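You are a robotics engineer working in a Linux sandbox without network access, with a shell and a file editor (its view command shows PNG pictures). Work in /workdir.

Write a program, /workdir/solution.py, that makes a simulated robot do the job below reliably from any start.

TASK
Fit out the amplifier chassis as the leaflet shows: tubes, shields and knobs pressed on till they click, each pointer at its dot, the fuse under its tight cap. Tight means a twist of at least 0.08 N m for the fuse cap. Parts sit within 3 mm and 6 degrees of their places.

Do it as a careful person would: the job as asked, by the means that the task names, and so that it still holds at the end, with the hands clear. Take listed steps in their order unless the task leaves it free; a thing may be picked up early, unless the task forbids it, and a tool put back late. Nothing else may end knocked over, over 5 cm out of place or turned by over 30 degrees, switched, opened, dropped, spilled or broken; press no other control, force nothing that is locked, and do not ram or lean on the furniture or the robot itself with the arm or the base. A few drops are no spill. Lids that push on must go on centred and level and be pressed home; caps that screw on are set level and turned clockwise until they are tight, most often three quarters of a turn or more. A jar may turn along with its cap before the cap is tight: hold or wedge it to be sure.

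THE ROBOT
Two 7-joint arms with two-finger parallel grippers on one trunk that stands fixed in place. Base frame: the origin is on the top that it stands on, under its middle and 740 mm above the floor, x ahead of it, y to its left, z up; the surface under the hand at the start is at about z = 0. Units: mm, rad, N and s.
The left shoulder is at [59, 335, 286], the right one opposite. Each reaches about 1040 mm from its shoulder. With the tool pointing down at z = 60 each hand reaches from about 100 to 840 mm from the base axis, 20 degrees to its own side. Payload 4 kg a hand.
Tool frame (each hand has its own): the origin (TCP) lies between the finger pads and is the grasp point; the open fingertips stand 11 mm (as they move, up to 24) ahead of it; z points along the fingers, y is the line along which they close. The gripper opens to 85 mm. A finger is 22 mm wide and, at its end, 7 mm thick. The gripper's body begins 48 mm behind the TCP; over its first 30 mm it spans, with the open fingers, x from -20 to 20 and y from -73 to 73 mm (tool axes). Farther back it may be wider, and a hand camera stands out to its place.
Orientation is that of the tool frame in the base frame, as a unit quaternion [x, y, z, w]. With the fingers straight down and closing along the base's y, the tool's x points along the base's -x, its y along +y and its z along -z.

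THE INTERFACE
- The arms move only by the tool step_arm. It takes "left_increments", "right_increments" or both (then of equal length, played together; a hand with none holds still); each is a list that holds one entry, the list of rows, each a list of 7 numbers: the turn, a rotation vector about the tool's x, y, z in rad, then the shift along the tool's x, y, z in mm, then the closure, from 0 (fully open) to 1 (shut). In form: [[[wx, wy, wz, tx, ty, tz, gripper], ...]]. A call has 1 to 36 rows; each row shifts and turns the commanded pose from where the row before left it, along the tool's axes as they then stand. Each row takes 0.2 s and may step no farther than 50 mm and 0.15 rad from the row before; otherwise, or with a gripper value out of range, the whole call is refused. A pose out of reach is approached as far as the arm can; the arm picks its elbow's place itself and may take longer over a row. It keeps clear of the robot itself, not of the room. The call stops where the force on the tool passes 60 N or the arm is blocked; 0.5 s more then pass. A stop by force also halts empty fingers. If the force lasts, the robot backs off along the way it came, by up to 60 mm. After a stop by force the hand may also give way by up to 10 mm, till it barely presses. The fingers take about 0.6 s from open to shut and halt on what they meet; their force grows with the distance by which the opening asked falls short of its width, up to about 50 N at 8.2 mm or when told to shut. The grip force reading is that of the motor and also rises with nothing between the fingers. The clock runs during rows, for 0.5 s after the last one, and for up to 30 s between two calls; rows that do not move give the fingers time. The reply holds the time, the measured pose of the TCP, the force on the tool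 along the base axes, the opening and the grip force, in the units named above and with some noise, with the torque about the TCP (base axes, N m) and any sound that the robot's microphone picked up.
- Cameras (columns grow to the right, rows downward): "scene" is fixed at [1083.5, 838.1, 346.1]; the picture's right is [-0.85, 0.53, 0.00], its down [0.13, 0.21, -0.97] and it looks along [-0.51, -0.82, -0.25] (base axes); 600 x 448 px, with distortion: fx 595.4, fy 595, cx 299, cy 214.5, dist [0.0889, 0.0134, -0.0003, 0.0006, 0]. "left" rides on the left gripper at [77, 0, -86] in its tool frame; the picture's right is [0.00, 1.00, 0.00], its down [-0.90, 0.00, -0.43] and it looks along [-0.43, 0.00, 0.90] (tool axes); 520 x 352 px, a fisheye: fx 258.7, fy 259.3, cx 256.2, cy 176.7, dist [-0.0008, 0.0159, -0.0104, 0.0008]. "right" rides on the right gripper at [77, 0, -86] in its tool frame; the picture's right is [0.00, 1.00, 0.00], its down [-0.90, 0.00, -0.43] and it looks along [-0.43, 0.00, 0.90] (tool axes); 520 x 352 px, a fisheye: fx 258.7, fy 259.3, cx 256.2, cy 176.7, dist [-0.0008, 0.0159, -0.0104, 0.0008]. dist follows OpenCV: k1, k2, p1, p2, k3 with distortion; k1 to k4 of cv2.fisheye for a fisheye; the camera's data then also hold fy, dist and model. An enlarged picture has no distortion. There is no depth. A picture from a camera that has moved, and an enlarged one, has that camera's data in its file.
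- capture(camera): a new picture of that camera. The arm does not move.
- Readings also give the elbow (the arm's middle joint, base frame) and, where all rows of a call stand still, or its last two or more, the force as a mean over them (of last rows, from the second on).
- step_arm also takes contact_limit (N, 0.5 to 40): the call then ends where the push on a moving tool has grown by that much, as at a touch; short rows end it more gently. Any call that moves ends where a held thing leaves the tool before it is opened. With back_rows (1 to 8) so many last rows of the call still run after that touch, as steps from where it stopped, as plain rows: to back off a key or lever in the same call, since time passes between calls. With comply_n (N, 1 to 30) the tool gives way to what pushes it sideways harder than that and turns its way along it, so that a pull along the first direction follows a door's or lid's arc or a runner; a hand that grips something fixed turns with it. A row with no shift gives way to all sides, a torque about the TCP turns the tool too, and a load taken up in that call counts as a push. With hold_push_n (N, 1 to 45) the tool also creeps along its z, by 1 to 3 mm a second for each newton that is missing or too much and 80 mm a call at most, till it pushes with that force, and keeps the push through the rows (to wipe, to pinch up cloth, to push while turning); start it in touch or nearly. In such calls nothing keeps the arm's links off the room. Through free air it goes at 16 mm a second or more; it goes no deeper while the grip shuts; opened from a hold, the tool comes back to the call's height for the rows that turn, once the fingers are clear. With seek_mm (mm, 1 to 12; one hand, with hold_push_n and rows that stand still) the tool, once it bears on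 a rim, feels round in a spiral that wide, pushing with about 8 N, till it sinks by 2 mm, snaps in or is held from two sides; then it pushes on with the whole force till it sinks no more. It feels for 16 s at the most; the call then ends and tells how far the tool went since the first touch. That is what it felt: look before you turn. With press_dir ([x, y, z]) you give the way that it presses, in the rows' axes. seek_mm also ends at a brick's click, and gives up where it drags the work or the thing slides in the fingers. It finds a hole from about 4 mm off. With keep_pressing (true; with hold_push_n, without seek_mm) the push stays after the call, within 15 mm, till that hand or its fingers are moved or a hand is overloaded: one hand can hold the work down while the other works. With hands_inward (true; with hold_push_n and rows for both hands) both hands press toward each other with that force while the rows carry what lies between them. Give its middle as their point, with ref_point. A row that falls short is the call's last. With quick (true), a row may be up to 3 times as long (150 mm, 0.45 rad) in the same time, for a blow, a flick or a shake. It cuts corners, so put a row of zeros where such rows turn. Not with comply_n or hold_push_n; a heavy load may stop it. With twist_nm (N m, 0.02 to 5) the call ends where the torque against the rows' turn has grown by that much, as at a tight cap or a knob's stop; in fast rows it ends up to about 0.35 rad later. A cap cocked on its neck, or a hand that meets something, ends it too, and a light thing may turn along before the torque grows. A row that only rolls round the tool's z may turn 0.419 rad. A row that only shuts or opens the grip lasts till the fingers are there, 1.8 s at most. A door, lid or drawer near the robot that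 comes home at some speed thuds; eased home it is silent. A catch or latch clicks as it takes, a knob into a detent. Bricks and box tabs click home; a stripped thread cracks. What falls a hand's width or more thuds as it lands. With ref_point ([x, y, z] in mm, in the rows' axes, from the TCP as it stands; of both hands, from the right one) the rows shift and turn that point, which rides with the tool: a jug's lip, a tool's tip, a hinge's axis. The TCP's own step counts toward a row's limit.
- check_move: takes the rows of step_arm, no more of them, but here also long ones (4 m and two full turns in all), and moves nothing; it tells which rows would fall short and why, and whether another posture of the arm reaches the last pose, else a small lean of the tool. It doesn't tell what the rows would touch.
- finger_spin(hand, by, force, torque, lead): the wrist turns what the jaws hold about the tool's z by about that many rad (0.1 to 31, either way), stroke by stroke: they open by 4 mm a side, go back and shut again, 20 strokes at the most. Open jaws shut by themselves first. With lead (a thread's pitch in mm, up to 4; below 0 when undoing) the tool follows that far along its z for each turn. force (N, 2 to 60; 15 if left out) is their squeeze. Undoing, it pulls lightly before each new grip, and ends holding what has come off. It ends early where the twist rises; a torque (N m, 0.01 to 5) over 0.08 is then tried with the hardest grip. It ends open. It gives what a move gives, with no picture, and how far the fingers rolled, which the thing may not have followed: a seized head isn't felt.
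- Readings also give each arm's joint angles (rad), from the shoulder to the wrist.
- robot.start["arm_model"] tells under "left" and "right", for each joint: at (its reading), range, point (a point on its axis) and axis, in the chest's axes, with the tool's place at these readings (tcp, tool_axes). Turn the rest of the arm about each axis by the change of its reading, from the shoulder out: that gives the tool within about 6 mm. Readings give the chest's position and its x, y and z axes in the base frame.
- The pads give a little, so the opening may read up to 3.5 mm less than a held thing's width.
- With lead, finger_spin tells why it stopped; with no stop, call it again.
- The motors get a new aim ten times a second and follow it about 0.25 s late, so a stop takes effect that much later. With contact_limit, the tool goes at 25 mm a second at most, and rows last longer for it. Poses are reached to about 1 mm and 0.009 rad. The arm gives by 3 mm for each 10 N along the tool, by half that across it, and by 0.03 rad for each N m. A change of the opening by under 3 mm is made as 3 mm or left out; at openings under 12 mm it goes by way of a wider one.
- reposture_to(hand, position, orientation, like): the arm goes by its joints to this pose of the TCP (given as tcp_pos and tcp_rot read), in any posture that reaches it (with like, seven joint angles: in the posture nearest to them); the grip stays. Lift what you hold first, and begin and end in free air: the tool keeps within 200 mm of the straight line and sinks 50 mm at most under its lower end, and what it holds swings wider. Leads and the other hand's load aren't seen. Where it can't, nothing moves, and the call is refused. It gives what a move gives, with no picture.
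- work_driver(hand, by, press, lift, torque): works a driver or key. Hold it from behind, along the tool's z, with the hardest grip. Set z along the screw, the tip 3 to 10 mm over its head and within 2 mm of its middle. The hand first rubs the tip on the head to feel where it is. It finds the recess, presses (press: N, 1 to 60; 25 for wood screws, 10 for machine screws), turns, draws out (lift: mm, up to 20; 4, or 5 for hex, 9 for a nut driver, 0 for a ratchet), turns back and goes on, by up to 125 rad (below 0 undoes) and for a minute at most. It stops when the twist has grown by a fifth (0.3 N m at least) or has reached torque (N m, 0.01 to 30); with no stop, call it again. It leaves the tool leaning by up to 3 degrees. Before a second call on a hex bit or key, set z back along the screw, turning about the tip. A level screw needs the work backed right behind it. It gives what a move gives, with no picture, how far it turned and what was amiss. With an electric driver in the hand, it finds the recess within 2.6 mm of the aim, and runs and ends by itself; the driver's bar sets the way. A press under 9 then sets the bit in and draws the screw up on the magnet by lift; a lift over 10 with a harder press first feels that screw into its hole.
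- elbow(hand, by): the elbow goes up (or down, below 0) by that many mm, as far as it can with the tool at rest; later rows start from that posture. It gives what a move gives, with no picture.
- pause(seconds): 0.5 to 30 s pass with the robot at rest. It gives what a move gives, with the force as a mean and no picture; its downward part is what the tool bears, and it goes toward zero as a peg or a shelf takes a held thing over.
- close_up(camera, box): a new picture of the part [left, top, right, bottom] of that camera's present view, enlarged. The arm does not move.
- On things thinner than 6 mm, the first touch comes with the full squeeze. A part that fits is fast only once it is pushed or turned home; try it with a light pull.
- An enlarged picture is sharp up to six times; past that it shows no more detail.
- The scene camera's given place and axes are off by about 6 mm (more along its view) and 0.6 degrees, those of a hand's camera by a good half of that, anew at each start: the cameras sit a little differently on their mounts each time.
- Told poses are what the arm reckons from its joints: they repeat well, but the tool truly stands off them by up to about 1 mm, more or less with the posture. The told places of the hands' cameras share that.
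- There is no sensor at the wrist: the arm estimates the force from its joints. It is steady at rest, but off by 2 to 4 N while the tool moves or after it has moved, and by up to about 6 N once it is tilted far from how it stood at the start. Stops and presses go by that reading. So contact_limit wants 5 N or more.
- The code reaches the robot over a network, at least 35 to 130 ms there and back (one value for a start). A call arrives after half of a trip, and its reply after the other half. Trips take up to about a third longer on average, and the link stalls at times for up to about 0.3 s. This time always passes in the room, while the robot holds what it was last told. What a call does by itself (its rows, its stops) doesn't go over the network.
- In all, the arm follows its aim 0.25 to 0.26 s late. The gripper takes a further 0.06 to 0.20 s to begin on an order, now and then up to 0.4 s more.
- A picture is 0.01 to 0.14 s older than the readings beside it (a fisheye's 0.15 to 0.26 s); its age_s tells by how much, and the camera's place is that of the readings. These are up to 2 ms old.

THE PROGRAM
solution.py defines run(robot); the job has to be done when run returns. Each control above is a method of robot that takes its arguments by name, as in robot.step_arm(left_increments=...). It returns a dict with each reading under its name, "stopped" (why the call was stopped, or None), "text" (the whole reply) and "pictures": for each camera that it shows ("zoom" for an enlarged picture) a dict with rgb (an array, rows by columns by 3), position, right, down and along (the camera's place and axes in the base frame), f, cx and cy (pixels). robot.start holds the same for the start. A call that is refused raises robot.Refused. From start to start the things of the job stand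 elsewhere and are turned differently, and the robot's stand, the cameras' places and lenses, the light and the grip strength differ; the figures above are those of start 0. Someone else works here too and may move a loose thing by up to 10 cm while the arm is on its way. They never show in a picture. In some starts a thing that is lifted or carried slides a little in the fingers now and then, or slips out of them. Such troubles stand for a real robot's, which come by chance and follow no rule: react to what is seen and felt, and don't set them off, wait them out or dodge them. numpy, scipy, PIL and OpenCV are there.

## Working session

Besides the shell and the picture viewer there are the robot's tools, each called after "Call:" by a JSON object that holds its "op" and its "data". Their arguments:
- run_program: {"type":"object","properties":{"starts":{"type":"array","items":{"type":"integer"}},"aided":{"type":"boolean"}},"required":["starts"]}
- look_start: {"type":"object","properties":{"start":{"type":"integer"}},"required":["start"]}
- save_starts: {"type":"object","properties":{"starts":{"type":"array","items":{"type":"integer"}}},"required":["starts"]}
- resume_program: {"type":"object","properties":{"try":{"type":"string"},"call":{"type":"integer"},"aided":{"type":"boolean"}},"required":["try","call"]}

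Start 0 reads:
time: 0.0
left_tcp_pos: [423.3, 180.0, 315.1]
left_tcp_rot: [0.0, 1.0, 0.0, 0.0]
left_contact_force: [0.0, 0.0, 0.0]
left_moment: [0.0, 0.0, 0.0]
left_finger_gap: 85.2
left_grasp_force: 0.0
left_joint angles: [-0.136, 0.276, -0.688, 1.578, 0.178, 1.353, 2.569]
left_elbow: [169.0, 351.9, 692.1]
right_tcp_pos: [425.4, -173.7, 373.3]
right_tcp_rot: [0.0, 1.0, 0.0, 0.0]
right_contact_force: [0.0, 0.0, 0.0]
right_moment: [0.0, 0.0, 0.0]
right_finger_gap: 85.2
right_grasp_force: 0.2
right_joint angles: [-0.136, 0.271, -0.73, 1.401, 0.18, 1.538, 2.56]
right_elbow: [166.0, -352.0, 692.0]
chest position: [-0.1, 0.1, 285.7]
chest axes: [[1.0, -0.0004, 0.0], [0.0004, 1.0, 0.0], [0.0, 0.0, 1.0]]
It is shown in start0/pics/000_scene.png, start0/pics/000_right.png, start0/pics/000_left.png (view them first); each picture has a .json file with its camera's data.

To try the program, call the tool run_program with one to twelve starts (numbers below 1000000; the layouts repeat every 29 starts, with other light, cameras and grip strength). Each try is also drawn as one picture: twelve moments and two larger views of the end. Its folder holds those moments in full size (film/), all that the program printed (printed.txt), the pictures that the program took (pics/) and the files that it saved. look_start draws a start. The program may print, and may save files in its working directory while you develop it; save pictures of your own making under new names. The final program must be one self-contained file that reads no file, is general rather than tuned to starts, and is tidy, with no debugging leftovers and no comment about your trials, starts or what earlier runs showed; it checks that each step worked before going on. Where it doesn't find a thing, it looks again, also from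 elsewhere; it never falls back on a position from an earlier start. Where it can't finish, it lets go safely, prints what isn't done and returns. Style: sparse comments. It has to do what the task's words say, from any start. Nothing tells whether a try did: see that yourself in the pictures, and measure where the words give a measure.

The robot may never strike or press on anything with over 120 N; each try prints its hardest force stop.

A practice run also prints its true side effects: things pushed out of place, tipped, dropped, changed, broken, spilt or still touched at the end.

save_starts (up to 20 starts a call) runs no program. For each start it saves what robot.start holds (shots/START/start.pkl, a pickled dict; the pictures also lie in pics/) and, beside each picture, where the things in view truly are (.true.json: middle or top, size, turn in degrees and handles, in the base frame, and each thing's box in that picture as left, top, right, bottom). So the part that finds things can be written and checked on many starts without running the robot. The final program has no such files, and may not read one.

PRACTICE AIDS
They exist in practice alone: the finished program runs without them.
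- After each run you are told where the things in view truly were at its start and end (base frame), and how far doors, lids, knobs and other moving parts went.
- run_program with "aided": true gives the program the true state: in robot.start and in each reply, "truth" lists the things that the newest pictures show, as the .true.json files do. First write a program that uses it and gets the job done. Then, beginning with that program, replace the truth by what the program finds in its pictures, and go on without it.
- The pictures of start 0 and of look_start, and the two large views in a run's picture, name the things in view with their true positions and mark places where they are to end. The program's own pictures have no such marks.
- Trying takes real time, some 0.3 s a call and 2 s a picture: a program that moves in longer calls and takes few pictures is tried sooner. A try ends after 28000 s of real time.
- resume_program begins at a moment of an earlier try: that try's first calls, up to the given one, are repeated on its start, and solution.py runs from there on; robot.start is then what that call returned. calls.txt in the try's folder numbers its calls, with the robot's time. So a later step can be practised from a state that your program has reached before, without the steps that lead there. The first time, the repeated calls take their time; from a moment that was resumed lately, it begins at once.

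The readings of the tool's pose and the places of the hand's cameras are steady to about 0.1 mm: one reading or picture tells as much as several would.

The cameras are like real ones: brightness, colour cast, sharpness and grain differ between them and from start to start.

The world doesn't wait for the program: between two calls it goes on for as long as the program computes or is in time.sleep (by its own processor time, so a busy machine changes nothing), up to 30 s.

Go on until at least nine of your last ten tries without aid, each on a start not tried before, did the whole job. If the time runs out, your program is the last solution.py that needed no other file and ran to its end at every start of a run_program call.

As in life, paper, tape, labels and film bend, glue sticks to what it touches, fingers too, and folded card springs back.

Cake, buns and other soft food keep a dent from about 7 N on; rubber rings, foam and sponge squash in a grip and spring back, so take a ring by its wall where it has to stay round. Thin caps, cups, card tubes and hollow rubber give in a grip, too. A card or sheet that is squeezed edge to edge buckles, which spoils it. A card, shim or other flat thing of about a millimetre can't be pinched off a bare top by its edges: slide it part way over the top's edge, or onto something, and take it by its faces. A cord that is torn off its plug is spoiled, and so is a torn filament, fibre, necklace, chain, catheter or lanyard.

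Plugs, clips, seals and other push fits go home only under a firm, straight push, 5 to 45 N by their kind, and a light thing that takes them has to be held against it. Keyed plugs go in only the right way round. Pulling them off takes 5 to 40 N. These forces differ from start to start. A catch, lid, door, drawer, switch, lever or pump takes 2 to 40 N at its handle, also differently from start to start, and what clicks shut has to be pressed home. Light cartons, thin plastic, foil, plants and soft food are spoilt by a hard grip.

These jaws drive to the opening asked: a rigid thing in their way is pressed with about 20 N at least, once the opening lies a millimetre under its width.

```bash
cd /workdir; ls -laR . | head -50; cat start0/pics/*.json; nproc; free -g; python3 -c "import cv2, numpy, scipy; print(cv2.__version__, numpy.__version__, scipy.__version__)"; pip list 2>/dev/null
```

```text
.:
total 16
drwxr-xr-x  4 agent agent 4096 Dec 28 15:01 .
drwxr-xr-x 22 root  root  4096 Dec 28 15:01 ..
drwxr-xr-x  2 agent agent 4096 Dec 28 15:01 pics
drwxr-xr-x  3 agent agent 4096 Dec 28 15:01 start0

./pics:
total 8
drwxr-xr-x 2 agent agent 4096 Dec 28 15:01 .
drwxr-xr-x 4 agent agent 4096 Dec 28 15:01 ..

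./start0:
total 12
drwxr-xr-x 3 agent agent 4096 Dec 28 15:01 .
drwxr-xr-x 4 agent agent 4096 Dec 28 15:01 ..
drwxr-xr-x 2 agent agent 4096 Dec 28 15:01 pics

./start0/pics:
total 1048
drwxr-xr-x 2 agent agent   4096 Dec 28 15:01 .
drwxr-xr-x 3 agent agent   4096 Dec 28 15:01 ..
-rw-r--r-- 1 agent agent    269 Jan  1  1970 000_left.json
-rw-r--r-- 1 agent agent 295477 Jan  1  1970 000_left.png
-rw-r--r-- 1 agent agent    270 Jan  1  1970 000_right.json
-rw-r--r-- 1 agent agent 294218 Jan  1  1970 000_right.png
-rw-r--r-- 1 agent agent    274 Jan  1  1970 000_scene.json
-rw-r--r-- 1 agent agent 457147 Jan  1  1970 000_scene.png
{"position": [346.1, 180.3, 400.6], "right": [0.0006, 1.0, -0.0016], "down": [0.9035, 0.0001, 0.4285], "along": [0.4285, -0.0017, -0.9035], "f": 258.7, "cx": 256.2, "cy": 176.7, "fy": 259.3, "dist": [-0.0008, 0.0159, -0.0104, 0.0008], "model": "fisheye", "age_s": 0.16}{"position": [348.7, -174.1, 458.6], "right": [0.0012, 1.0, -0.0013], "down": [0.903, -0.0005, 0.4297], "along": [0.4297, -0.0016, -0.903], "f": 258.7, "cx": 256.2, "cy": 176.7, "fy": 259.3, "dist": [-0.0008, 0.0159, -0.0104, 0.0008], "model": "fisheye", "age_s": 0.222}{"position": [1083.5, 838.1, 346.1], "right": [-0.8475, 0.5307, 0.0], "down": [0.1313, 0.2097, -0.9689], "along": [-0.5142, -0.8212, -0.2475], "f": 595.4, "cx": 299.0, "cy": 214.5, "fy": 595.0, "dist": [0.0889, 0.0134, -0.0003, 0.0006, 0], "model": "radial", "age_s": 0.086}2
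               total        used        free      shared  buff/cache   available
Mem:               3           0           3           0           0           3
Swap:              0           0           0
4.12.0 2.3.5 1.16.1
```

View /workdir/start0/pics/000_scene.png

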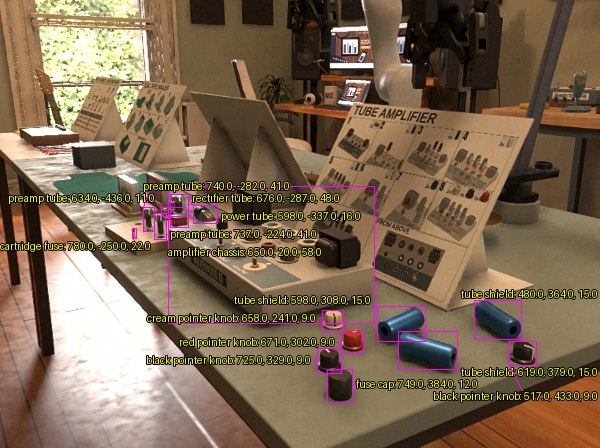

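View /workdir/start0/pics/000_right.png

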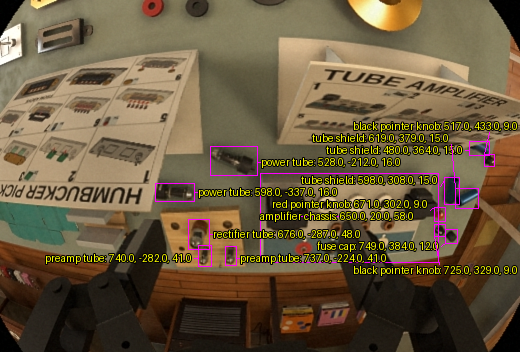

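View /workdir/start0/pics/000_left.png

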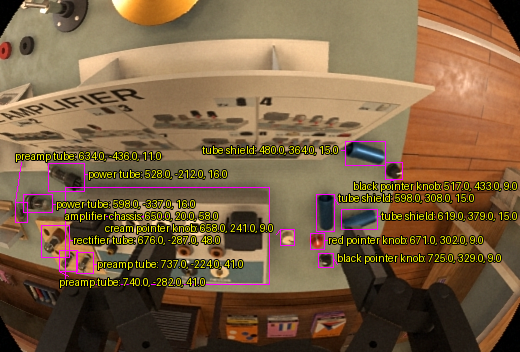

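Call:
{"op": "save_starts", "data": {"starts": [0,1,2,3,4,5,6,7,8,9,10,11,12,13,14]}}

```text
shots/0: start.pkl, pics/000_scene.true.json, pics/000_right.true.json, pics/000_left.true.json
shots/1: start.pkl, pics/000_scene.true.json, pics/000_right.true.json, pics/000_left.true.json
shots/2: start.pkl, pics/000_scene.true.json, pics/000_right.true.json, pics/000_left.true.json
shots/3: start.pkl, pics/000_scene.true.json, pics/000_right.true.json, pics/000_left.true.json
shots/4: start.pkl, pics/000_scene.true.json, pics/000_right.true.json, pics/000_left.true.json
shots/5: start.pkl, pics/000_scene.true.json, pics/000_right.true.json, pics/000_left.true.json
shots/6: start.pkl, pics/000_scene.true.json, pics/000_right.true.json, pics/000_left.true.json
shots/7: start.pkl, pics/000_scene.true.json, pics/000_right.true.json, pics/000_left.true.json
shots/8: start.pkl, pics/000_scene.true.json, pics/000_right.true.json, pics/000_left.true.json
shots/9: start.pkl, pics/000_scene.true.json, pics/000_right.true.json, pics/000_left.true.json
shots/10: start.pkl, pics/000_scene.true.json, pics/000_right.true.json, pics/000_left.true.json
shots/11: start.pkl, pics/000_scene.true.json, pics/000_right.true.json, pics/000_left.true.json
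shots/12: start.pkl, pics/000_scene.true.json, pics/000_right.true.json, pics/000_left.true.json
shots/13: start.pkl, pics/000_scene.true.json, pics/000_right.true.json, pics/000_left.true.json
shots/14: start.pkl, pics/000_scene.true.json, pics/000_right.true.json, pics/000_left.true.json
```

Call:
{"op": "look_start", "data": {"start": 1}}

```text
time: 0.0
left_tcp_pos: [374.3, 471.0, 323.5]
left_tcp_rot: [0.0, 1.0, 0.0, 0.001]
left_contact_force: [0.0, 0.0, 0.0]
left_moment: [0.0, 0.0, 0.0]
left_finger_gap: 85.2
left_grasp_force: 0.1
left_joint angles: [-0.126, 0.086, 0.332, 1.719, -0.03, 1.34, -2.677]
left_elbow: [97.0, 339.9, 704.9]
right_tcp_pos: [374.8, 35.2, 346.7]
right_tcp_rot: [0.0, 1.0, 0.001, 0.0]
right_contact_force: [0.0, 0.0, 0.0]
right_moment: [0.0, 0.0, 0.0]
right_finger_gap: 85.2
right_grasp_force: 0.1
right_joint angles: [0.855, 0.41, -0.002, 1.21, 0.0, 1.52, 2.285]
right_elbow: [174.0, -207.0, 671.9]
chest position: [0.1, 0.0, 285.9]
chest axes: [[1.0, -0.0004, 0.0], [0.0004, 1.0, 0.0], [0.0, 0.0, 1.0]]
pictures: runs/002_start1/pics/000_scene.png, runs/002_start1/pics/000_right.png, runs/002_start1/pics/000_left.png
```

```bash
cd /workdir; cat shots/0/pics/000_scene.true.json; echo; ls shots/0/pics; python3 -c "
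import pickle
d=pickle.load(open('shots/0/start.pkl','rb'))
for k,v in d.items():
    if k=='pictures':
        for c,p in v.items(): print(c,{a:(b if a!='rgb' else b.shape) for a,b in p.items()})
    else: print(k,':',v)
"
```

```text
{"time_s": 0.0, "things": [{"name": "amplifier chassis", "centre": [650.0, 20.0, 58.0], "size": [360.0, 190.0, 115.0], "yaw": 90.0, "tilt": 0, "foot_top_z": [0.0, 115.0], "box": [168, 186, 374, 323]}, {"name": "cartridge fuse", "centre": [780.0, -250.0, 22.0], "size": [6.0, 6.0, 32.0], "yaw": 94.0, "tilt": 0, "foot_top_z": [6.0, 38.0], "box": [132, 228, 136, 238]}, {"name": "rectifier tube", "centre": [676.0, -287.0, 48.0], "size": [33.0, 33.0, 76.0], "yaw": 94.0, "tilt": 0, "foot_top_z": [10.0, 86.0], "box": [170, 194, 188, 227]}, {"name": "power tube", "centre": [598.0, -337.0, 16.0], "size": [33.0, 33.0, 88.0], "yaw": 10.0, "tilt": 92, "foot_top_z": [-5.0, 37.0], "box": [193, 205, 217, 223]}, {"name": "power tube", "centre": [528.0, -212.0, 16.0], "size": [33.0, 33.0, 88.0], "yaw": -38.0, "tilt": 92, "foot_top_z": [-5.0, 37.0]}, {"name": "preamp tube", "centre": [634.0, -436.0, 11.0], "size": [22.0, 22.0, 55.0], "yaw": -4.0, "tilt": 90, "foot_top_z": [0.0, 22.0], "box": [161, 207, 186, 216]}, {"name": "preamp tube", "centre": [740.0, -282.0, 41.0], "size": [22.0, 22.0, 55.0], "yaw": 94.0, "tilt": 0, "foot_top_z": [13.0, 68.0], "box": [143, 207, 154, 231]}, {"name": "preamp tube", "centre": [737.0, -224.0, 41.0], "size": [22.0, 22.0, 55.0], "yaw": 94.0, "tilt": 0, "foot_top_z": [13.0, 68.0], "box": [154, 213, 166, 239]}, {"name": "tube shield", "centre": [598.0, 308.0, 15.0], "size": [30.0, 30.0, 63.0], "yaw": 10.0, "tilt": 90, "foot_top_z": [0.0, 30.0], "box": [377, 306, 425, 341]}, {"name": "tube shield", "centre": [480.0, 364.0, 15.0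], "size": [30.0, 30.0, 63.0], "yaw": 76.0, "tilt": 90, "foot_top_z": [0.0, 30.0], "box": [474, 300, 521, 339]}, {"name": "tube shield", "centre": [619.0, 379.0, 15.0], "size": [30.0, 30.0, 63.0], "yaw": 113.0, "tilt": 90, "foot_top_z": [0.0, 30.0], "box": [398, 331, 457, 369]}, {"name": "fuse cap", "centre": [749.0, 384.0, 12.0], "size": [26.0, 26.0, 24.0], "yaw": 29.0, "tilt": 0, "foot_top_z": [0.0, 24.0], "box": [327, 369, 352, 402]}, {"name": "red pointer knob", "centre": [671.0, 302.0, 9.0], "size": [28.0, 28.0, 18.0], "yaw": 108.0, "tilt": 0, "foot_top_z": [0.0, 19.0], "box": [341, 330, 363, 352]}, {"name": "black pointer knob", "centre": [725.0, 329.0, 9.0], "size": [28.0, 28.0, 18.0], "yaw": 171.0, "tilt": 0, "foot_top_z": [0.0, 19.0], "box": [317, 348, 341, 373]}, {"name": "black pointer knob", "centre": [517.0, 433.0, 9.0], "size": [28.0, 28.0, 18.0], "yaw": 12.0, "tilt": 0, "foot_top_z": [0.0, 19.0], "box": [509, 341, 536, 365]}, {"name": "cream pointer knob", "centre": [658.0, 241.0, 9.0], "size": [28.0, 28.0, 18.0], "yaw": -25.0, "tilt": 0, "foot_top_z": [0.0, 19.0], "box": [322, 310, 343, 330]}]}
000_left.json
000_left.png
000_left.true.json
000_right.json
000_right.png
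000_right.true.json
000_scene.json
000_scene.png
000_scene.true.json
stopped : None
text : time: 0.0
left_tcp_pos: [423.3, 180.0, 315.1]
left_tcp_rot: [0.0, 1.0, 0.0, 0.0]
left_contact_force: [0.0, 0.0, 0.0]
left_moment: [0.0, 0.0, 0.0]
left_finger_gap: 85.2
left_grasp_force: 0.0
left_joint angles: [-0.136, 0.276, -0.688, 1.578, 0.178, 1.353, 2.569]
left_elbow: [169.0, 351.9, 692.1]
right_tcp_pos: [425.4, -173.7, 373.3]
right_tcp_rot: [0.0, 1.0, 0.0, 0.0]
right_contact_force: [0.0, 0.0, 0.0]
right_moment: [0.0, 0.0, 0.0]
right_finger_gap: 85.2
right_grasp_force: 0.2
right_joint angles: [-0.136, 0.271, -0.73, 1.401, 0.18, 1.538, 2.56]
right_elbow: [166.0, -352.0, 692.0]
chest position: [-0.1, 0.1, 285.7]
chest axes: [[1.0, -0.0004, 0.0], [0.0004, 1.0, 0.0], [0.0, 0.0, 1.0]]
time : 0.0
left_tcp_pos : [423.3, 180.0, 315.1]
left_tcp_rot : [0.0, 1.0, 0.0, 0.0]
left_contact_force : [0.0, 0.0, 0.0]
left_moment : [0.0, 0.0, 0.0]
left_finger_gap : 85.2
left_grasp_force : 0.0
left_joint angles : [-0.136, 0.276, -0.688, 1.578, 0.178, 1.353, 2.569]
left_elbow : [169.0, 351.9, 692.1]
right_tcp_pos : [425.4, -173.7, 373.3]
right_tcp_rot : [0.0, 1.0, 0.0, 0.0]
right_contact_force : [0.0, 0.0, 0.0]
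right_moment : [0.0, 0.0, 0.0]
right_finger_gap : 85.2
right_grasp_force : 0.2
right_joint angles : [-0.136, 0.271, -0.73, 1.401, 0.18, 1.538, 2.56]
right_elbow : [166.0, -352.0, 692.0]
chest position : [-0.1, 0.1, 285.7]
chest axes : [[1.0, -0.0004, 0.0], [0.0004, 1.0, 0.0], [0.0, 0.0, 1.0]]
scene {'position': array([1083.5,  838.1,  346.1]), 'right': array([-0.8475,  0.5307,  0.    ]), 'down': array([ 0.1313,  0.2097, -0.9689]), 'along': array([-0.5142, -0.8212, -0.2475]), 'f': 595.4, 'cx': 299.0, 'cy': 214.5, 'fy': 595.0, 'dist': array([ 0.0889,  0.0134, -0.0003,  0.0006,  0.    ]), 'model': 'radial', 'age_s': 0.086, 'rgb': (448, 600, 3)}
right {'position': array([ 348.7, -174.1,  458.6]), 'right': array([ 0.0012,  1.    , -0.0013]), 'down': array([ 9.030e-01, -5.000e-04,  4.297e-01]), 'along': array([ 0.4297, -0.0016, -0.903 ]), 'f': 258.7, 'cx': 256.2, 'cy': 176.7, 'fy': 259.3, 'dist': array([-0.0008,  0.0159, -0.0104,  0.0008]), 'model': 'fisheye', 'age_s': 0.222, 'rgb': (352, 520, 3)}
left {'position': array([346.1, 180.3, 400.6]), 'right': array([ 6.0e-04,  1.0e+00, -1.6e-03]), 'down': array([9.035e-01, 1.000e-04, 4.285e-01]), 'along': array([ 0.4285, -0.0017, -0.9035]), 'f': 258.7, 'cx': 256.2, 'cy': 176.7, 'fy': 259.3, 'dist': array([-0.0008,  0.0159, -0.0104,  0.0008]), 'model': 'fisheye', 'age_s': 0.16, 'rgb': (352, 520, 3)}
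arm_model : {'left': {'at': [-0.13701, 0.27576, -0.68836, 1.57813, 0.17733, 1.35228, 2.5693], 'range': [[-3.05433, 3.05433], [-2.19911, 2.19911], [-3.05433, 3.05433], [0.03491, 2.53073], [-3.05433, 3.05433], [-2.04204, 2.04204], [-3.05433, 3.05433]], 'point': [[60.0, 330.0, -128.3], [59.3, 335.3, 0.0], [115.1, 349.5, 202.5], [168.7, 351.9, 406.0], [336.6, 236.4, 361.8], [423.5, 180.3, 338.8], [423.2, 180.1, 171.3]], 'axis': [[0.0, 0.0, -1.0], [-0.1365, 0.9906, 0.0], [0.2697, 0.0372, 0.9622], [0.5001, 0.8485, -0.1729], [0.8209, -0.5281, -0.2173], [0.5409, 0.8411, -0.0007], [-0.0008, -0.0003, -1.0]], 'slides': [False, False, False, False, False, False, False], 'tcp': [423.1, 180.1, 29.3], 'tool_axes': [[-1.0, -0.0008, 0.0008], [-0.0008, 1.0, -0.0003], [-0.0008, -0.0003, -1.0]]}, 'right': {'at': [-0.13596, 0.27088, -0.72955, 1.40098, 0.17959, 1.53694, 2.56075], 'range': [[-3.05433, 3.05433], [-2.19911, 2.19911], [-3.05433, 3.05433], [0.03491, 2.53073], [-3.05433, 3.05433], [-2.04204, 2.04204], [-3.05433, 3.05433]], 'point': [[60.0, -330.0, -128.3], [59.3, -335.3, 0.0], [114.2, -349.3, 202.7], [166.5, -351.6, 406.6], [337.2, -232.0, 400.7], [425.6, -173.7, 397.1], [425.6, -173.6, 229.7]], 'axis': [[0.0, 0.0, 1.0], [0.1355, 0.9908, 0.0], [-0.2651, 0.0363, -0.9635], [-0.5352, 0.8257, 0.1783], [-0.8353, -0.5487, 0.0337], [-0.5491, 0.8358, -0.0002], [-0.0003, 0.0001, 1.0]], 'slides': [False, False, False, False, False, False, False], 'tcp': [425.6, -173.6, 87.6], 'tool_axes': [[-1.0, -0.0005, -0.0003], [-0.0005, 1.0, -0.0001], [0.0003, -0.0001, -1.0]]}}
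```

Call:
{"op": "save_starts", "data": {"starts": [15,16,17,18,19,20,21,22,23,24,25,26,27,28]}}

```text
shots/15: start.pkl, pics/000_scene.true.json, pics/000_right.true.json, pics/000_left.true.json
shots/16: start.pkl, pics/000_scene.true.json, pics/000_right.true.json, pics/000_left.true.json
shots/17: start.pkl, pics/000_scene.true.json, pics/000_right.true.json, pics/000_left.true.json
shots/18: start.pkl, pics/000_scene.true.json, pics/000_right.true.json, pics/000_left.true.json
shots/19: start.pkl, pics/000_scene.true.json, pics/000_right.true.json, pics/000_left.true.json
shots/20: start.pkl, pics/000_scene.true.json, pics/000_right.true.json, pics/000_left.true.json
shots/21: start.pkl, pics/000_scene.true.json, pics/000_right.true.json, pics/000_left.true.json
shots/22: start.pkl, pics/000_scene.true.json, pics/000_right.true.json, pics/000_left.true.json
shots/23: start.pkl, pics/000_scene.true.json, pics/000_right.true.json, pics/000_left.true.json
shots/24: start.pkl, pics/000_scene.true.json, pics/000_right.true.json, pics/000_left.true.json
shots/25: start.pkl, pics/000_scene.true.json, pics/000_right.true.json, pics/000_left.true.json
shots/26: start.pkl, pics/000_scene.true.json, pics/000_right.true.json, pics/000_left.true.json
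shots/27: start.pkl, pics/000_scene.true.json, pics/000_right.true.json, pics/000_left.true.json
shots/28: start.pkl, pics/000_scene.true.json, pics/000_right.true.json, pics/000_left.true.json
```

View /workdir/runs/002_start1/pics/000_scene.png

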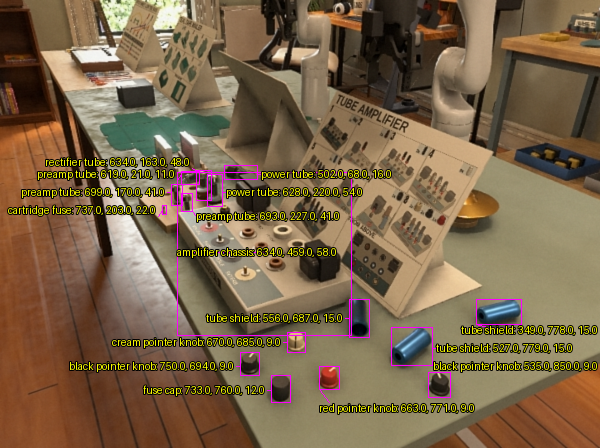

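```bash
cd /workdir; cat > tab.py <<'E'
import json,pickle,glob
for s in range(29):
    T={}
    for c in ['scene','left','right']:
        for t in json.load(open(f'shots/{s}/pics/000_{c}.true.json'))['things']:
            T[(t['name'],tuple(t['centre']))]=t
    d=pickle.load(open(f'shots/{s}/start.pkl','rb'))
    print('==',s,'L',d['left_tcp_pos'],'R',d['right_tcp_pos'],'cam',d['pictures']['scene']['position'], round(d['pictures']['scene']['f']), round(d['pictures']['left']['f']))
    print('   '+'; '.join(f"{k[0].replace(' pointer knob','K').replace(' tube','').replace('tube ','').replace('amplifier ','').replace('cartridge ','')} {int(t['centre'][0])},{int(t['centre'][1])},{int(t['centre'][2])} y{int(t['yaw'])}"+(f" t{t['tilt']}" if t['tilt'] else '') for k,t in sorted(T.items())))
E
python3 tab.py
```

```text
== 0 L [423.3, 180.0, 315.1] R [425.4, -173.7, 373.3] cam [1083.5  838.1  346.1] 595 259
   chassis 650,20,58 y90; blackK 517,433,9 y12; blackK 725,329,9 y171; fuse 780,-250,22 y94; creamK 658,241,9 y-25; fuse cap 749,384,12 y29; power 528,-212,16 y-38 t92; power 598,-337,16 y10 t92; preamp 634,-436,11 y-4 t90; preamp 737,-224,41 y94; preamp 740,-282,41 y94; rectifier 676,-287,48 y94; redK 671,302,9 y108; shield 480,364,15 y76 t90; shield 598,308,15 y10 t90; shield 619,379,15 y113 t90
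== 1 L [374.3, 471.0, 323.5] R [374.8, 35.2, 346.7] cam [ 967.4 1224.1  549.9] 520 259
   chassis 634,459,58 y90; blackK 535,850,9 y156; blackK 750,694,9 y127; fuse 737,203,22 y96; creamK 670,685,9 y-31; fuse cap 733,760,12 y-108; power 502,68,16 y-156 t92; power 628,220,54 y96; preamp 619,21,11 y-158 t90; preamp 693,227,41 y96; preamp 699,170,41 y96; rectifier 634,163,48 y96; redK 663,771,9 y106; shield 349,778,15 y-7 t90; shield 527,779,15 y15 t90; shield 556,687,15 y-124 t90
== 2 L [401.4, 224.4, 283.9] R [498.6, -216.0, 289.8] cam [1428.2  881.2  690. ] 615 259
   chassis 670,44,58 y101; leaflet 416,60,133 y92; blackK 719,394,9 y174; blackK 770,275,9 y-149; creamK 686,275,9 y73; fuse cap 804,390,12 y-57; power 552,-398,16 y167 t92; power 558,-263,16 y21 t92; preamp 645,-428,11 y106 t90; preamp 705,-267,41 y82; preamp 713,-209,41 y82; rectifier 640,-258,48 y82; redK 586,346,9 y28; shield 496,363,15 y-94 t90; shield 582,404,15 y-17 t90; shield 598,289,15 y-14 t90
== 3 L [393.4, 439.8, 373.4] R [372.0, 55.3, 278.0] cam [1464.3 1412.6  387.7] 615 259
   chassis 575,520,58 y83; blackK 733,695,9 y27; blackK 745,893,9 y-171; fuse 672,244,22 y90; creamK 570,757,9 y157; fuse cap 745,834,12 y-33; power 460,262,16 y-74 t92; power 510,83,16 y-154 t92; preamp 602,90,11 y-74 t90; preamp 630,215,41 y90; preamp 630,273,41 y90; rectifier 565,215,48 y90; redK 563,850,9 y-33; shield 408,829,15 y-14 t90; shield 498,823,15 y33 t90; shield 650,772,32 y64
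== 4 L [363.8, 693.3, 289.1] R [445.3, -112.8, 328.0] cam [1214.5 -729.8  502. ] 609 259
   chassis 700,70,58 y90; blackK 753,370,9 y-163; blackK 830,274,9 y82; fuse 772,-206,22 y90; creamK 647,295,9 y-117; fuse cap 819,324,12 y71; power 608,-169,16 y18 t92; power 669,-369,16 y-13 t92; preamp 703,-138,11 y93 t90; preamp 730,-293,41 y90; preamp 730,-235,41 y90; rectifier 665,-235,48 y90; redK 695,379,9 y114; shield 530,451,32 y55; shield 572,348,32 y98; shield 749,295,15 y-62 t90
== 5 L [326.4, 187.4, 373.3] R [427.6, -168.2, 351.1] cam [1095.4 -759.8  536.6] 492 259
   chassis 650,20,58 y90; blackK 530,385,9 y14; blackK 767,281,9 y15; fuse 722,-256,22 y90; creamK 637,275,9 y30; fuse cap 725,410,12 y-163; power 558,-230,16 y-20 t92; power 656,-431,16 y-93 t92; preamp 680,-285,41 y90; preamp 695,-184,11 y77 t90; preamp 710,-408,11 y103 t90; rectifier 615,-285,48 y90; redK 718,340,9 y-177; shield 425,329,15 y25 t90; shield 561,261,15 y-93 t90; shield 712,278,32 y112
== 6 L [449.3, 500.9, 308.0] R [376.0, 21.2, 330.5] cam [1514.6 1713.9  773.4] 615 259
   chassis 646,416,58 y90; leaflet 407,370,133 y87; blackK 549,725,9 y-108; blackK 774,529,9 y-102; creamK 626,707,9 y73; fuse cap 764,803,12 y80; power 564,-25,16 y-114 t92; power 565,157,16 y7 t92; preamp 688,-39,11 y-120 t90; preamp 705,115,41 y88; preamp 706,173,41 y88; rectifier 640,116,48 y88; redK 723,728,9 y-5; shield 465,735,15 y39 t90; shield 572,651,15 y4 t90; shield 639,766,15 y-173 t90
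== 7 L [414.4, 199.3, 357.2] R [444.5, -117.6, 272.8] cam [1081.5 1179.6  565.9] 615 259
   chassis 745,72,58 y89; leaflet 448,96,133 y91; blackK 697,431,9 y148; blackK 740,294,9 y52; creamK 610,297,9 y-99; fuse cap 794,374,12 y106; power 603,-176,16 y-38 t92; power 634,-353,16 y31 t92; preamp 700,-387,11 y101 t90; preamp 763,-243,41 y83; preamp 770,-185,41 y83; rectifier 599,-290,16 y-51 t93; redK 725,360,9 y111; shield 455,386,15 y-176 t90; shield 522,407,15 y84 t90; shield 593,354,15 y32 t90
== 8 L [469.9, 503.2, 281.5] R [373.8, 43.5, 320.8] cam [1228.5 1114.   384.5] 565 259
   chassis 643,419,58 y90; leaflet 396,470,133 y90; blackK 611,783,9 y65; blackK 796,697,9 y-78; fuse 722,144,22 y90; creamK 544,661,9 y81; fuse cap 754,782,12 y-105; power 564,182,16 y14 t92; power 572,-5,16 y-35 t92; preamp 640,-9,11 y77 t90; preamp 680,56,41 y-91; rectifier 516,96,17 y89 t90; redK 702,722,9 y111; shield 446,788,15 y-26 t90; shield 509,714,15 y170 t90; shield 606,668,15 y81 t90
== 9 L [383.3, 590.4, 329.7] R [376.4, 4.4, 300.2] cam [1136.4 1146.3  457.2] 529 259
   chassis 650,356,58 y89; blackK 518,666,9 y-175; blackK 806,626,9 y-176; fuse 732,91,22 y87; creamK 646,572,9 y-69; fuse cap 744,688,12 y-147; power 627,127,54 y87; power 632,-73,16 y-158 t92; preamp 689,65,41 y87; preamp 692,123,41 y87; preamp 694,-35,11 y-11 t90; rectifier 624,69,48 y87; redK 681,697,9 y146; shield 429,773,15 y46 t90; shield 582,612,32 y73; shield 591,676,32 y112
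== 10 L [335.5, 169.8, 363.9] R [437.3, -142.2, 276.1] cam [1199.7  662.1  458.1] 523 259
   chassis 616,24,58 y88; blackK 754,309,9 y26; blackK 798,228,9 y-31; fuse 740,-264,22 y91; creamK 617,277,9 y66; fuse cap 682,386,12 y24; power 560,-217,16 y2 t92; power 635,-353,54 y91; preamp 693,-435,11 y-129 t90; preamp 698,-235,41 y91; preamp 699,-293,41 y91; rectifier 634,-295,48 y91; redK 691,324,9 y132; shield 456,360,15 y-81 t90; shield 534,272,15 y105 t90; shield 569,350,15 y124 t90
== 11 L [461.5, 286.6, 309.6] R [435.1, -149.4, 272.5] cam [ 993.  -829.3  536.7] 550 259
   chassis 700,70,58 y90; blackK 734,449,9 y-90; blackK 843,222,9 y70; fuse 772,-206,22 y90; creamK 707,320,9 y156; fuse cap 780,346,12 y137; power 559,-196,16 y-88 t92; power 688,-393,16 y-113 t92; preamp 709,-340,11 y-157 t90; preamp 730,-235,41 y90; preamp 746,-135,11 y-178 t90; rectifier 601,-268,16 y-103 t93; redK 778,402,9 y159; shield 505,448,15 y161 t90; shield 509,369,15 y-171 t90; shield 636,344,15 y39 t90
== 12 L [429.8, 162.9, 325.5] R [423.0, -180.9, 309.6] cam [1554.1 1310.   834.6] 615 259
   chassis 697,13,58 y98; leaflet 399,80,133 y91; blackK 646,328,9 y119; blackK 750,248,9 y-78; creamK 641,247,9 y62; fuse cap 756,406,12 y175; power 499,-224,16 y-105 t92; power 657,-419,16 y-115 t92; preamp 688,-281,41 y90; preamp 688,-223,41 y90; preamp 689,-339,41 y90; rectifier 559,-313,16 y75 t93; redK 548,329,9 y111; shield 398,402,15 y-132 t90; shield 570,259,15 y-71 t90; shield 588,387,15 y1 t90
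== 13 L [392.9, 535.5, 348.6] R [375.0, 31.4, 295.2] cam [1172.4 1141.3  367.6] 530 259
   chassis 608,413,58 y91; blackK 635,792,9 y-128; blackK 737,667,9 y99; fuse 722,144,22 y90; creamK 672,664,9 y167; fuse cap 796,797,12 y-133; power 559,174,16 y1 t92; power 585,-25,16 y-90 t92; preamp 647,-28,11 y45 t90; preamp 680,115,41 y90; preamp 680,173,41 y90; rectifier 615,115,48 y90; redK 659,735,9 y98; shield 482,746,15 y85 t90; shield 546,784,15 y-114 t90; shield 560,650,15 y-24 t90
== 14 L [404.7, 218.3, 292.1] R [447.8, -104.7, 308.6] cam [1323.   648.   574.7] 505 259
   chassis 700,70,58 y90; blackK 774,458,9 y-88; blackK 832,294,9 y-59; fuse 828,-245,22 y88; creamK 765,331,9 y-21; fuse cap 748,403,12 y-112; power 555,-96,16 y-37 t92; power 702,-379,16 y-104 t92; preamp 782,-370,11 y176 t90; preamp 785,-272,41 y88; preamp 787,-214,41 y88; rectifier 658,-286,16 y172 t93; redK 682,389,9 y151; shield 595,365,15 y-110 t90; shield 600,465,15 y41 t90; shield 628,281,15 y-4 t90
== 15 L [434.7, 593.1, 308.4] R [376.4, 8.2, 275.1] cam [ 859.  1283.4  453.9] 538 259
   chassis 587,476,58 y88; blackK 607,809,9 y100; blackK 713,714,9 y45; fuse 695,208,22 y94; creamK 573,721,9 y-32; fuse cap 711,794,12 y-65; power 433,252,16 y-29 t92; power 595,113,54 y94; preamp 586,20,11 y75 t90; preamp 651,234,41 y94; preamp 656,176,41 y94; rectifier 512,132,16 y-89 t93; redK 517,721,9 y136; shield 395,831,15 y-16 t90; shield 526,789,32 y97; shield 642,746,32 y87
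== 16 L [398.8, 227.8, 295.3] R [420.6, -188.3, 377.8] cam [1298.4  592.   441.5] 530 259
   chassis 713,28,58 y94; blackK 737,373,9 y136; blackK 755,276,9 y16; fuse 751,-286,22 y81; creamK 600,273,9 y-177; fuse cap 698,285,12 y159; power 565,-124,16 y-29 t92; power 631,-354,54 y81; preamp 695,-365,41 y81; preamp 704,-308,41 y81; preamp 714,-250,41 y81; rectifier 640,-297,48 y81; redK 653,346,9 y-162; shield 518,379,15 y5 t90; shield 545,187,15 y177 t90; shield 548,281,15 y-89 t90
== 17 L [504.4, 372.7, 321.8] R [366.5, -85.3, 363.1] cam [1586.9  916.7  497.5] 615 259
   chassis 665,83,58 y92; blackK 802,399,9 y123; blackK 805,323,9 y-67; fuse 772,-206,22 y90; creamK 726,332,9 y62; fuse cap 776,480,12 y-149; power 583,-159,16 y-11 t92; power 679,-365,16 y-31 t92; preamp 708,-136,11 y-173 t90; preamp 730,-235,41 y90; preamp 753,-351,11 y-67 t90; rectifier 568,-260,17 y90 t90; redK 744,394,9 y137; shield 463,429,15 y-11 t90; shield 633,398,15 y158 t90; shield 634,326,15 y-164 t90
== 18 L [484.5, 245.5, 271.8] R [430.7, -160.9, 291.9] cam [1125.2  821.4  397.4] 574 259
   chassis 648,26,58 y83; blackK 595,351,9 y-172; blackK 808,222,9 y-126; fuse 736,-247,22 y93; creamK 720,277,9 y70; fuse cap 747,407,12 y28; power 608,-435,16 y-136 t92; power 627,-225,54 y93; preamp 686,-415,11 y49 t90; preamp 692,-221,41 y93; preamp 695,-279,41 y93; rectifier 556,-260,16 y15 t93; redK 744,347,9 y113; shield 472,399,15 y12 t90; shield 522,339,32 y83; shield 582,264,15 y138 t90
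== 19 L [447.8, 486.3, 314.7] R [376.2, -0.3, 372.3] cam [1033.8 1121.8  547.6] 448 259
   chassis 649,368,58 y84; leaflet 398,418,133 y90; blackK 720,594,9 y69; blackK 732,779,9 y174; creamK 639,602,9 y175; fuse cap 722,656,12 y150; power 556,31,16 y-159 t92; power 633,100,54 y93; preamp 691,-90,11 y-3 t90; preamp 698,103,41 y93; preamp 701,45,41 y93; rectifier 636,42,48 y93; redK 627,649,9 y87; shield 494,718,15 y-91 t90; shield 551,693,32 y76; shield 556,623,15 y126 t90
== 20 L [480.0, 254.0, 343.1] R [445.9, -604.8, 283.9] cam [1390.7 1123.4  513.7] 615 259
   chassis 666,73,58 y90; blackK 756,395,9 y140; blackK 797,300,9 y126; fuse 772,-206,22 y90; creamK 704,320,9 y61; fuse cap 788,448,12 y113; power 652,-368,16 y-9 t92; power 665,-177,54 y90; preamp 714,-340,11 y-156 t90; preamp 730,-235,41 y90; preamp 730,-131,11 y78 t90; rectifier 665,-235,48 y90; redK 595,387,9 y92; shield 503,397,15 y153 t90; shield 610,484,15 y34 t90; shield 650,360,15 y-96 t90
== 21 L [502.4, 206.9, 290.8] R [444.9, -116.2, 305.8] cam [1137.5  714.3  507. ] 503 259
   chassis 689,6,58 y92; blackK 690,228,9 y170; blackK 768,401,9 y173; fuse 761,-253,22 y93; creamK 546,160,9 y-108; fuse cap 775,324,12 y-21; power 412,-216,16 y-167 t92; power 576,-336,44 y38; preamp 683,-402,11 y-108 t90; preamp 718,-226,41 y93; preamp 721,-284,41 y93; rectifier 565,-254,16 y-6 t93; redK 627,355,9 y-22; shield 493,363,15 y107 t90; shield 553,258,15 y-100 t90; shield 561,351,15 y74 t90
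== 22 L [406.0, 215.8, 320.2] R [439.8, -133.8, 290.9] cam [1120.  -735.9  559.3] 520 259
   chassis 700,70,58 y90; blackK 770,328,9 y52; blackK 832,454,9 y-26; fuse 772,-206,22 y90; creamK 698,328,9 y142; fuse cap 835,307,12 y99; power 606,-161,16 y177 t92; power 773,-350,16 y-114 t92; preamp 730,-293,41 y90; preamp 730,-235,41 y90; preamp 738,-136,11 y174 t90; rectifier 594,-229,16 y-111 t93; redK 709,390,9 y140; shield 439,381,15 y26 t90; shield 523,405,15 y-2 t90; shield 632,321,15 y60 t90
== 23 L [455.8, 598.2, 298.3] R [519.6, -449.9, 325.5] cam [1358.2 1028.6  618.7] 553 259
   chassis 753,401,58 y93; blackK 775,688,9 y122; blackK 844,664,9 y-31; fuse 772,144,22 y90; creamK 600,556,9 y141; fuse cap 792,744,12 y-138; power 569,197,16 y-3 t92; power 685,10,16 y-103 t92; preamp 704,-34,11 y-54 t90; preamp 730,115,41 y90; preamp 730,173,41 y90; rectifier 606,90,16 y93 t93; redK 613,761,9 y154; shield 599,708,32 y109; shield 623,632,32 y104; shield 686,802,15 y91 t90
== 24 L [351.7, 133.0, 375.5] R [425.8, -173.2, 357.7] cam [1197.6  710.8  445.4] 555 259
   chassis 626,11,58 y91; blackK 672,334,9 y18; blackK 800,249,9 y-53; fuse 774,-288,22 y82; creamK 638,237,9 y-112; fuse cap 718,400,12 y-31; power 596,-344,16 y136 t92; power 672,-243,54 y82; preamp 690,-433,11 y2 t90; preamp 728,-310,41 y82; preamp 737,-253,41 y82; rectifier 664,-301,48 y82; redK 765,327,9 y-52; shield 563,258,15 y114 t90; shield 564,337,32 y105; shield 569,400,15 y160 t90
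== 25 L [410.0, 208.5, 338.5] R [433.0, -154.3, 295.5] cam [1021.6 1145.7  650.6] 615 259
   chassis 678,0,58 y88; leaflet 396,70,133 y90; blackK 673,343,9 y56; blackK 719,275,9 y135; creamK 670,218,9 y47; fuse cap 783,302,12 y178; power 542,-373,17 y91 t89; power 644,-234,54 y90; preamp 655,-428,11 y-96 t90; preamp 709,-292,41 y90; preamp 709,-234,41 y90; rectifier 479,-202,16 y-108 t93; redK 759,351,9 y171; shield 367,334,15 y11 t90; shield 509,373,15 y10 t90; shield 588,301,15 y58 t90
== 26 L [455.6, 558.4, 333.1] R [373.7, 43.3, 320.5] cam [1184.1 1165.5  466.4] 607 259
   chassis 667,480,58 y88; blackK 547,863,9 y-76; blackK 578,757,9 y155; fuse 675,162,22 y70; creamK 618,703,9 y-152; fuse cap 687,817,12 y135; power 474,235,16 y-57 t92; power 501,57,16 y-158 t92; preamp 597,50,11 y133 t90; preamp 626,149,41 y70; preamp 636,249,11 y76 t90; rectifier 565,171,48 y70; redK 632,777,9 y100; shield 436,834,15 y145 t90; shield 495,663,15 y-91 t90; shield 524,754,15 y-90 t90
== 27 L [405.5, 494.3, 293.7] R [375.7, 20.4, 377.4] cam [ 970.4 1264.1  518.2] 484 259
   chassis 637,457,58 y92; leaflet 349,550,133 y91; blackK 653,855,9 y-149; blackK 726,697,9 y-171; creamK 644,712,9 y114; fuse cap 700,800,12 y163; power 529,16,16 y-92 t92; power 565,223,54 y90; preamp 630,165,41 y90; preamp 630,223,41 y90; preamp 653,35,11 y-172 t90; rectifier 500,97,16 y-156 t93; redK 616,766,9 y123; shield 493,681,15 y-70 t90; shield 525,759,15 y-167 t90; shield 536,834,15 y-81 t90
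== 28 L [411.3, 455.5, 338.4] R [374.8, 39.5, 329.1] cam [1119.2 1268.1  531.1] 606 259
   chassis 558,520,58 y-91; blackK 559,872,9 y177; blackK 692,634,9 y93; fuse 672,244,22 y90; creamK 587,800,9 y37; fuse cap 674,846,12 y-109; power 461,267,16 y13 t92; power 506,112,16 y-168 t92; preamp 630,215,41 y90; preamp 630,273,41 y90; preamp 652,82,11 y-131 t90; rectifier 565,215,48 y90; redK 695,737,9 y144; shield 444,885,15 y-15 t90; shield 461,821,32 y77; shield 521,736,32 y81
```

```bash
cd /workdir; cat > mont.py <<'E'
import sys,cv2,numpy as np
def mont(files,out,cols=3,scale=1.0,label=True):
    ims=[]
    for f in files:
        im=cv2.imread(f) if isinstance(f,str) else f.copy()
        if scale!=1: im=cv2.resize(im,None,fx=scale,fy=scale,interpolation=cv2.INTER_AREA if scale<1 else cv2.INTER_CUBIC)
        if label and isinstance(f,str): cv2.putText(im,f[-28:],(3,12),0,0.4,(0,255,255),1)
        ims.append(im)
    h=max(i.shape[0] for i in ims);w=max(i.shape[1] for i in ims)
    rows=(len(ims)+cols-1)//cols
    M=np.zeros((rows*h,cols*w,3),np.uint8)
    for k,i in enumerate(ims):
        r,c=divmod(k,cols);M[r*h:r*h+i.shape[0],c*w:c*w+i.shape[1]]=i
    cv2.imwrite(out,M)
if __name__=='__main__':
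    mont(sys.argv[4:],sys.argv[1],int(sys.argv[2]),float(sys.argv[3]))
E
mkdir -p v; python3 mont.py v/a.png 3 1 shots/{2,3,4,5,8,12,21,23,28}/pics/000_scene.png
```

```text
(no output)
```

View /workdir/v/a.png

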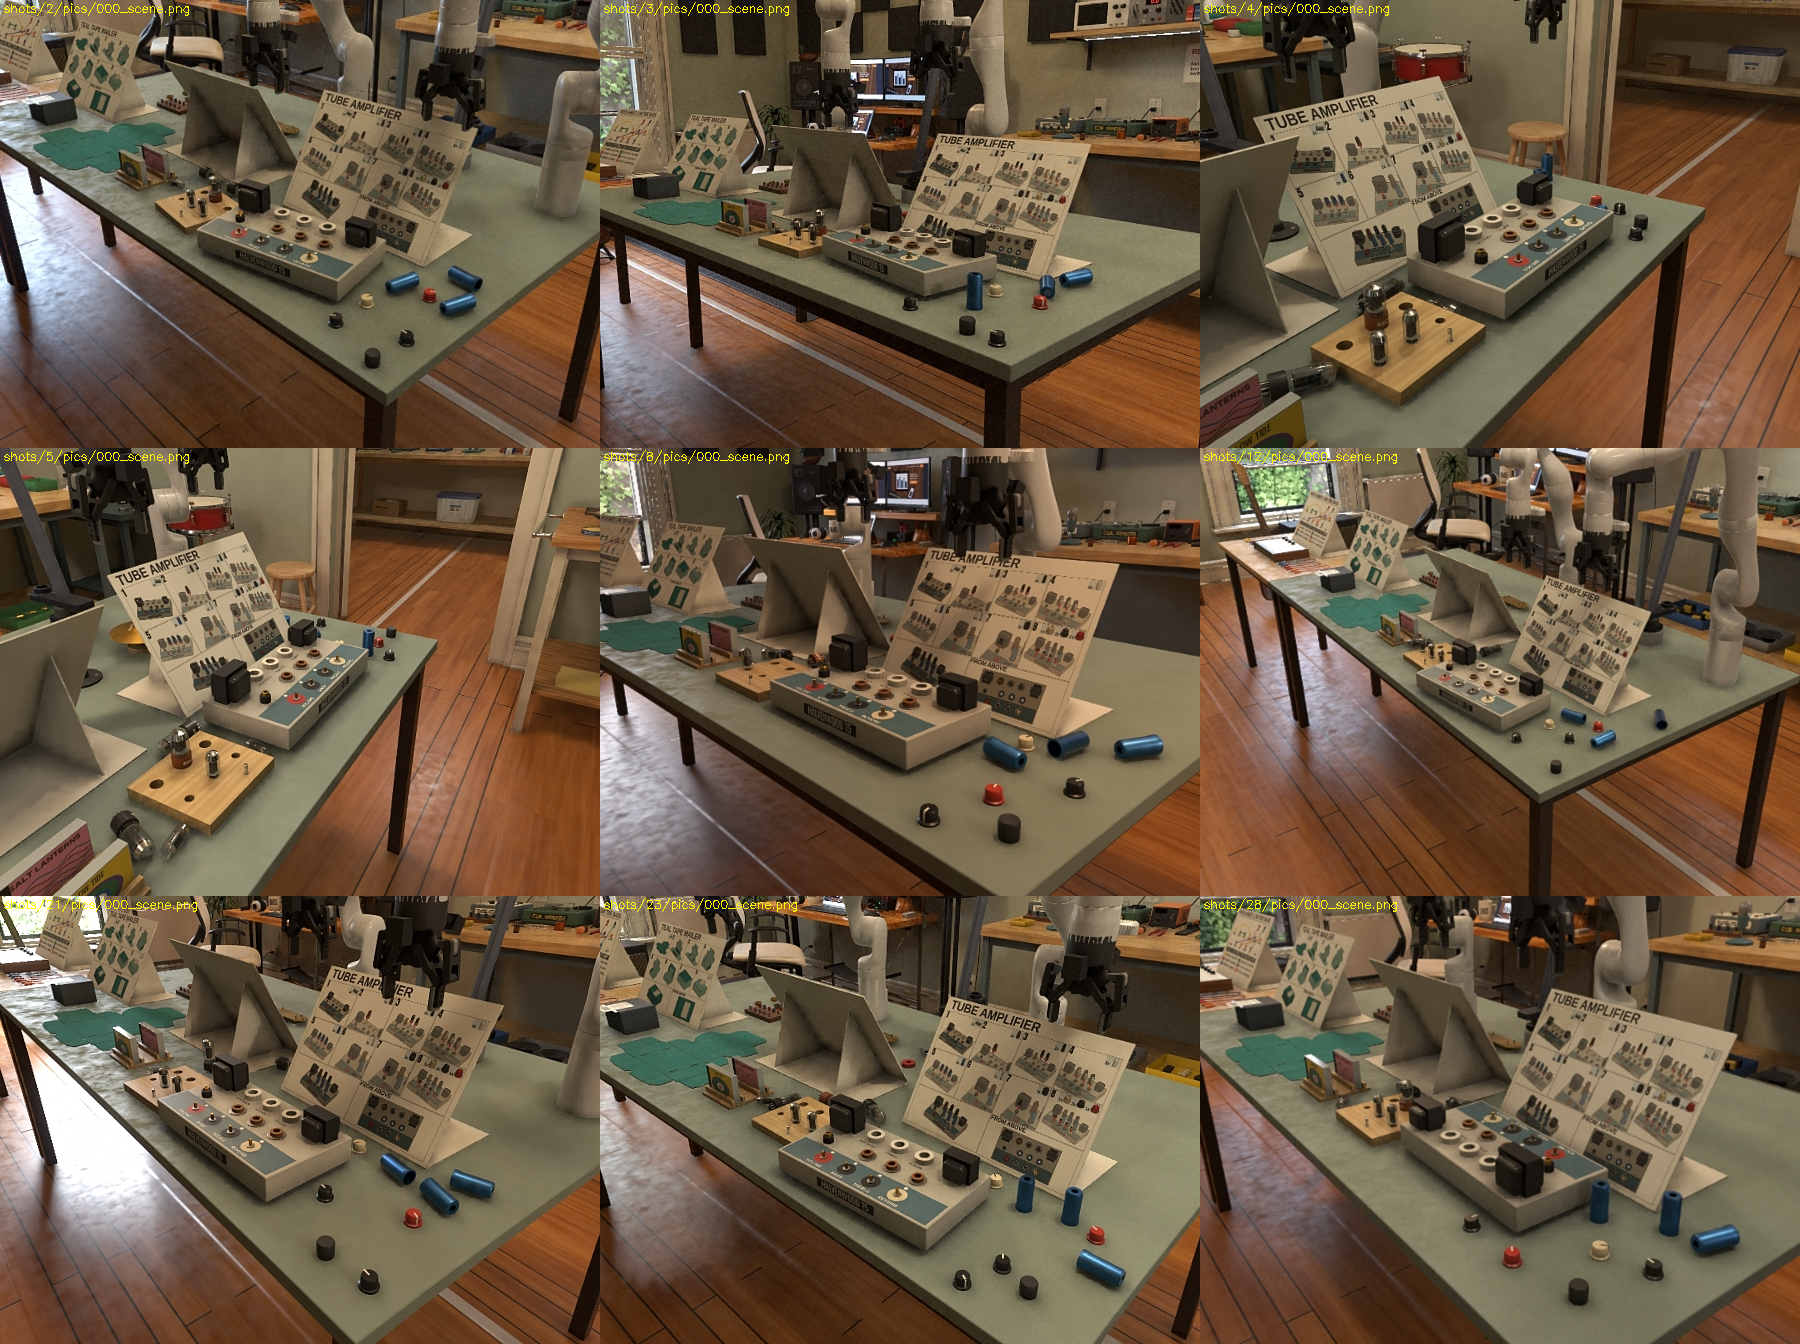

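```bash
cd /workdir; cat > lib0.py <<'E'
import numpy as np, cv2, pickle, time
from scipy.spatial.transform import Rotation as Rot
DOWN=np.array([[-1,0,0],[0,1,0],[0,0,-1.]])
def Rz(a): return Rot.from_euler('z',a,degrees=True).as_matrix()
def Ry(a): return Rot.from_euler('y',a,degrees=True).as_matrix()
def Rx(a): return Rot.from_euler('x',a,degrees=True).as_matrix()
class B:
    def __init__(s,robot):
        s.r=robot; s.last=robot.start; s.g={'left':0.,'right':0.}; s.n=0
    def pose(s,h):
        return np.array(s.last[h+'_tcp_pos'],float),Rot.from_quat(s.last[h+'_tcp_rot']).as_matrix()
    def rows(s,p0,R0,p,R,g,step=45,ang=0.14,nmin=1):
        rv=Rot.from_matrix(R0.T@R).as_rotvec()
        n=max(nmin,int(np.ceil(max(np.linalg.norm(p-p0)/step,np.linalg.norm(rv)/ang))))
        out=[];Rc=R0
        for i in range(n):
            out.append([*map(float,rv/n),*map(float,Rc.T@(p-p0)/n),g])
            Rc=Rc@Rot.from_rotvec(rv/n).as_matrix()
        return out
    def go(s,h,p,R=None,g=None,step=45,ang=0.14,nmin=1,**kw):
        p0,R0=s.pose(h)
        if R is None:R=R0
        if g is not None: s.g[h]=g
        rows=s.rows(p0,R0,np.array(p,float),R,s.g[h],step,ang,nmin)
        while rows:
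            s.last=s.r.step_arm(**{h+'_increments':[rows[:36]]},**kw); rows=rows[36:]
            if s.last['stopped']: print('STOP',s.last['stopped']); break
        p1,R1=s.pose(h)
        print(h,'at',p1,'err',np.round(p1-p,1),round(np.degrees(Rot.from_matrix(R1.T@R).magnitude()),2),'F',s.last[h+'_contact_force'],'gap',s.last[h+'_finger_gap'],'t',s.last['time'], list(s.last.get('pictures',{})))
        return s.last
    def save(s,name,r):
        pickle.dump(r,open(name+'.pkl','wb'))
        for c,p in r['pictures'].items(): cv2.imwrite(f'{name}_{c}.png',p['rgb'][:,:,::-1])
    def shot(s,cam,name):
        r=s.r.capture(camera=cam); s.save(name,r); return r
    def zoom(s,cam,box,name):
        r=s.r.close_up(camera=cam,box=[int(b) for b in box]); s.save(name,r); return r
E
cat lib0.py > solution.py; cat >> solution.py <<'E'
def run(robot):
    b=B(robot)
    print([a for a in dir(robot) if not a.startswith('_')])
    r=b.go('left',[470,503,400],DOWN); print(r['text']); print(r.keys())
    r=b.zoom('scene',[270,90,530,300],'z_all'); print(r['text']); print({k:v if k!='rgb' else v.shape for k,v in r['pictures']['zoom'].items()})
    # look back at the leaflet
    R=Ry(60)@DOWN
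    b.go('left',[650,470,400],DOWN)
    b.go('left',[620,470,260],R)
    b.shot('left','leaf')
    b.zoom('left',[100,50,420,300],'leafz')
    b.go('left',[650,420,260],Ry(25)@DOWN)
    b.shot('left','chassis')
    b.go('right',[640,100,260],Ry(25)@DOWN)
    b.shot('right','tubes')
    b.go('left',[650,720,260],Ry(25)@DOWN)
    b.shot('left','knobs')
E
```

```text
(no output)
```

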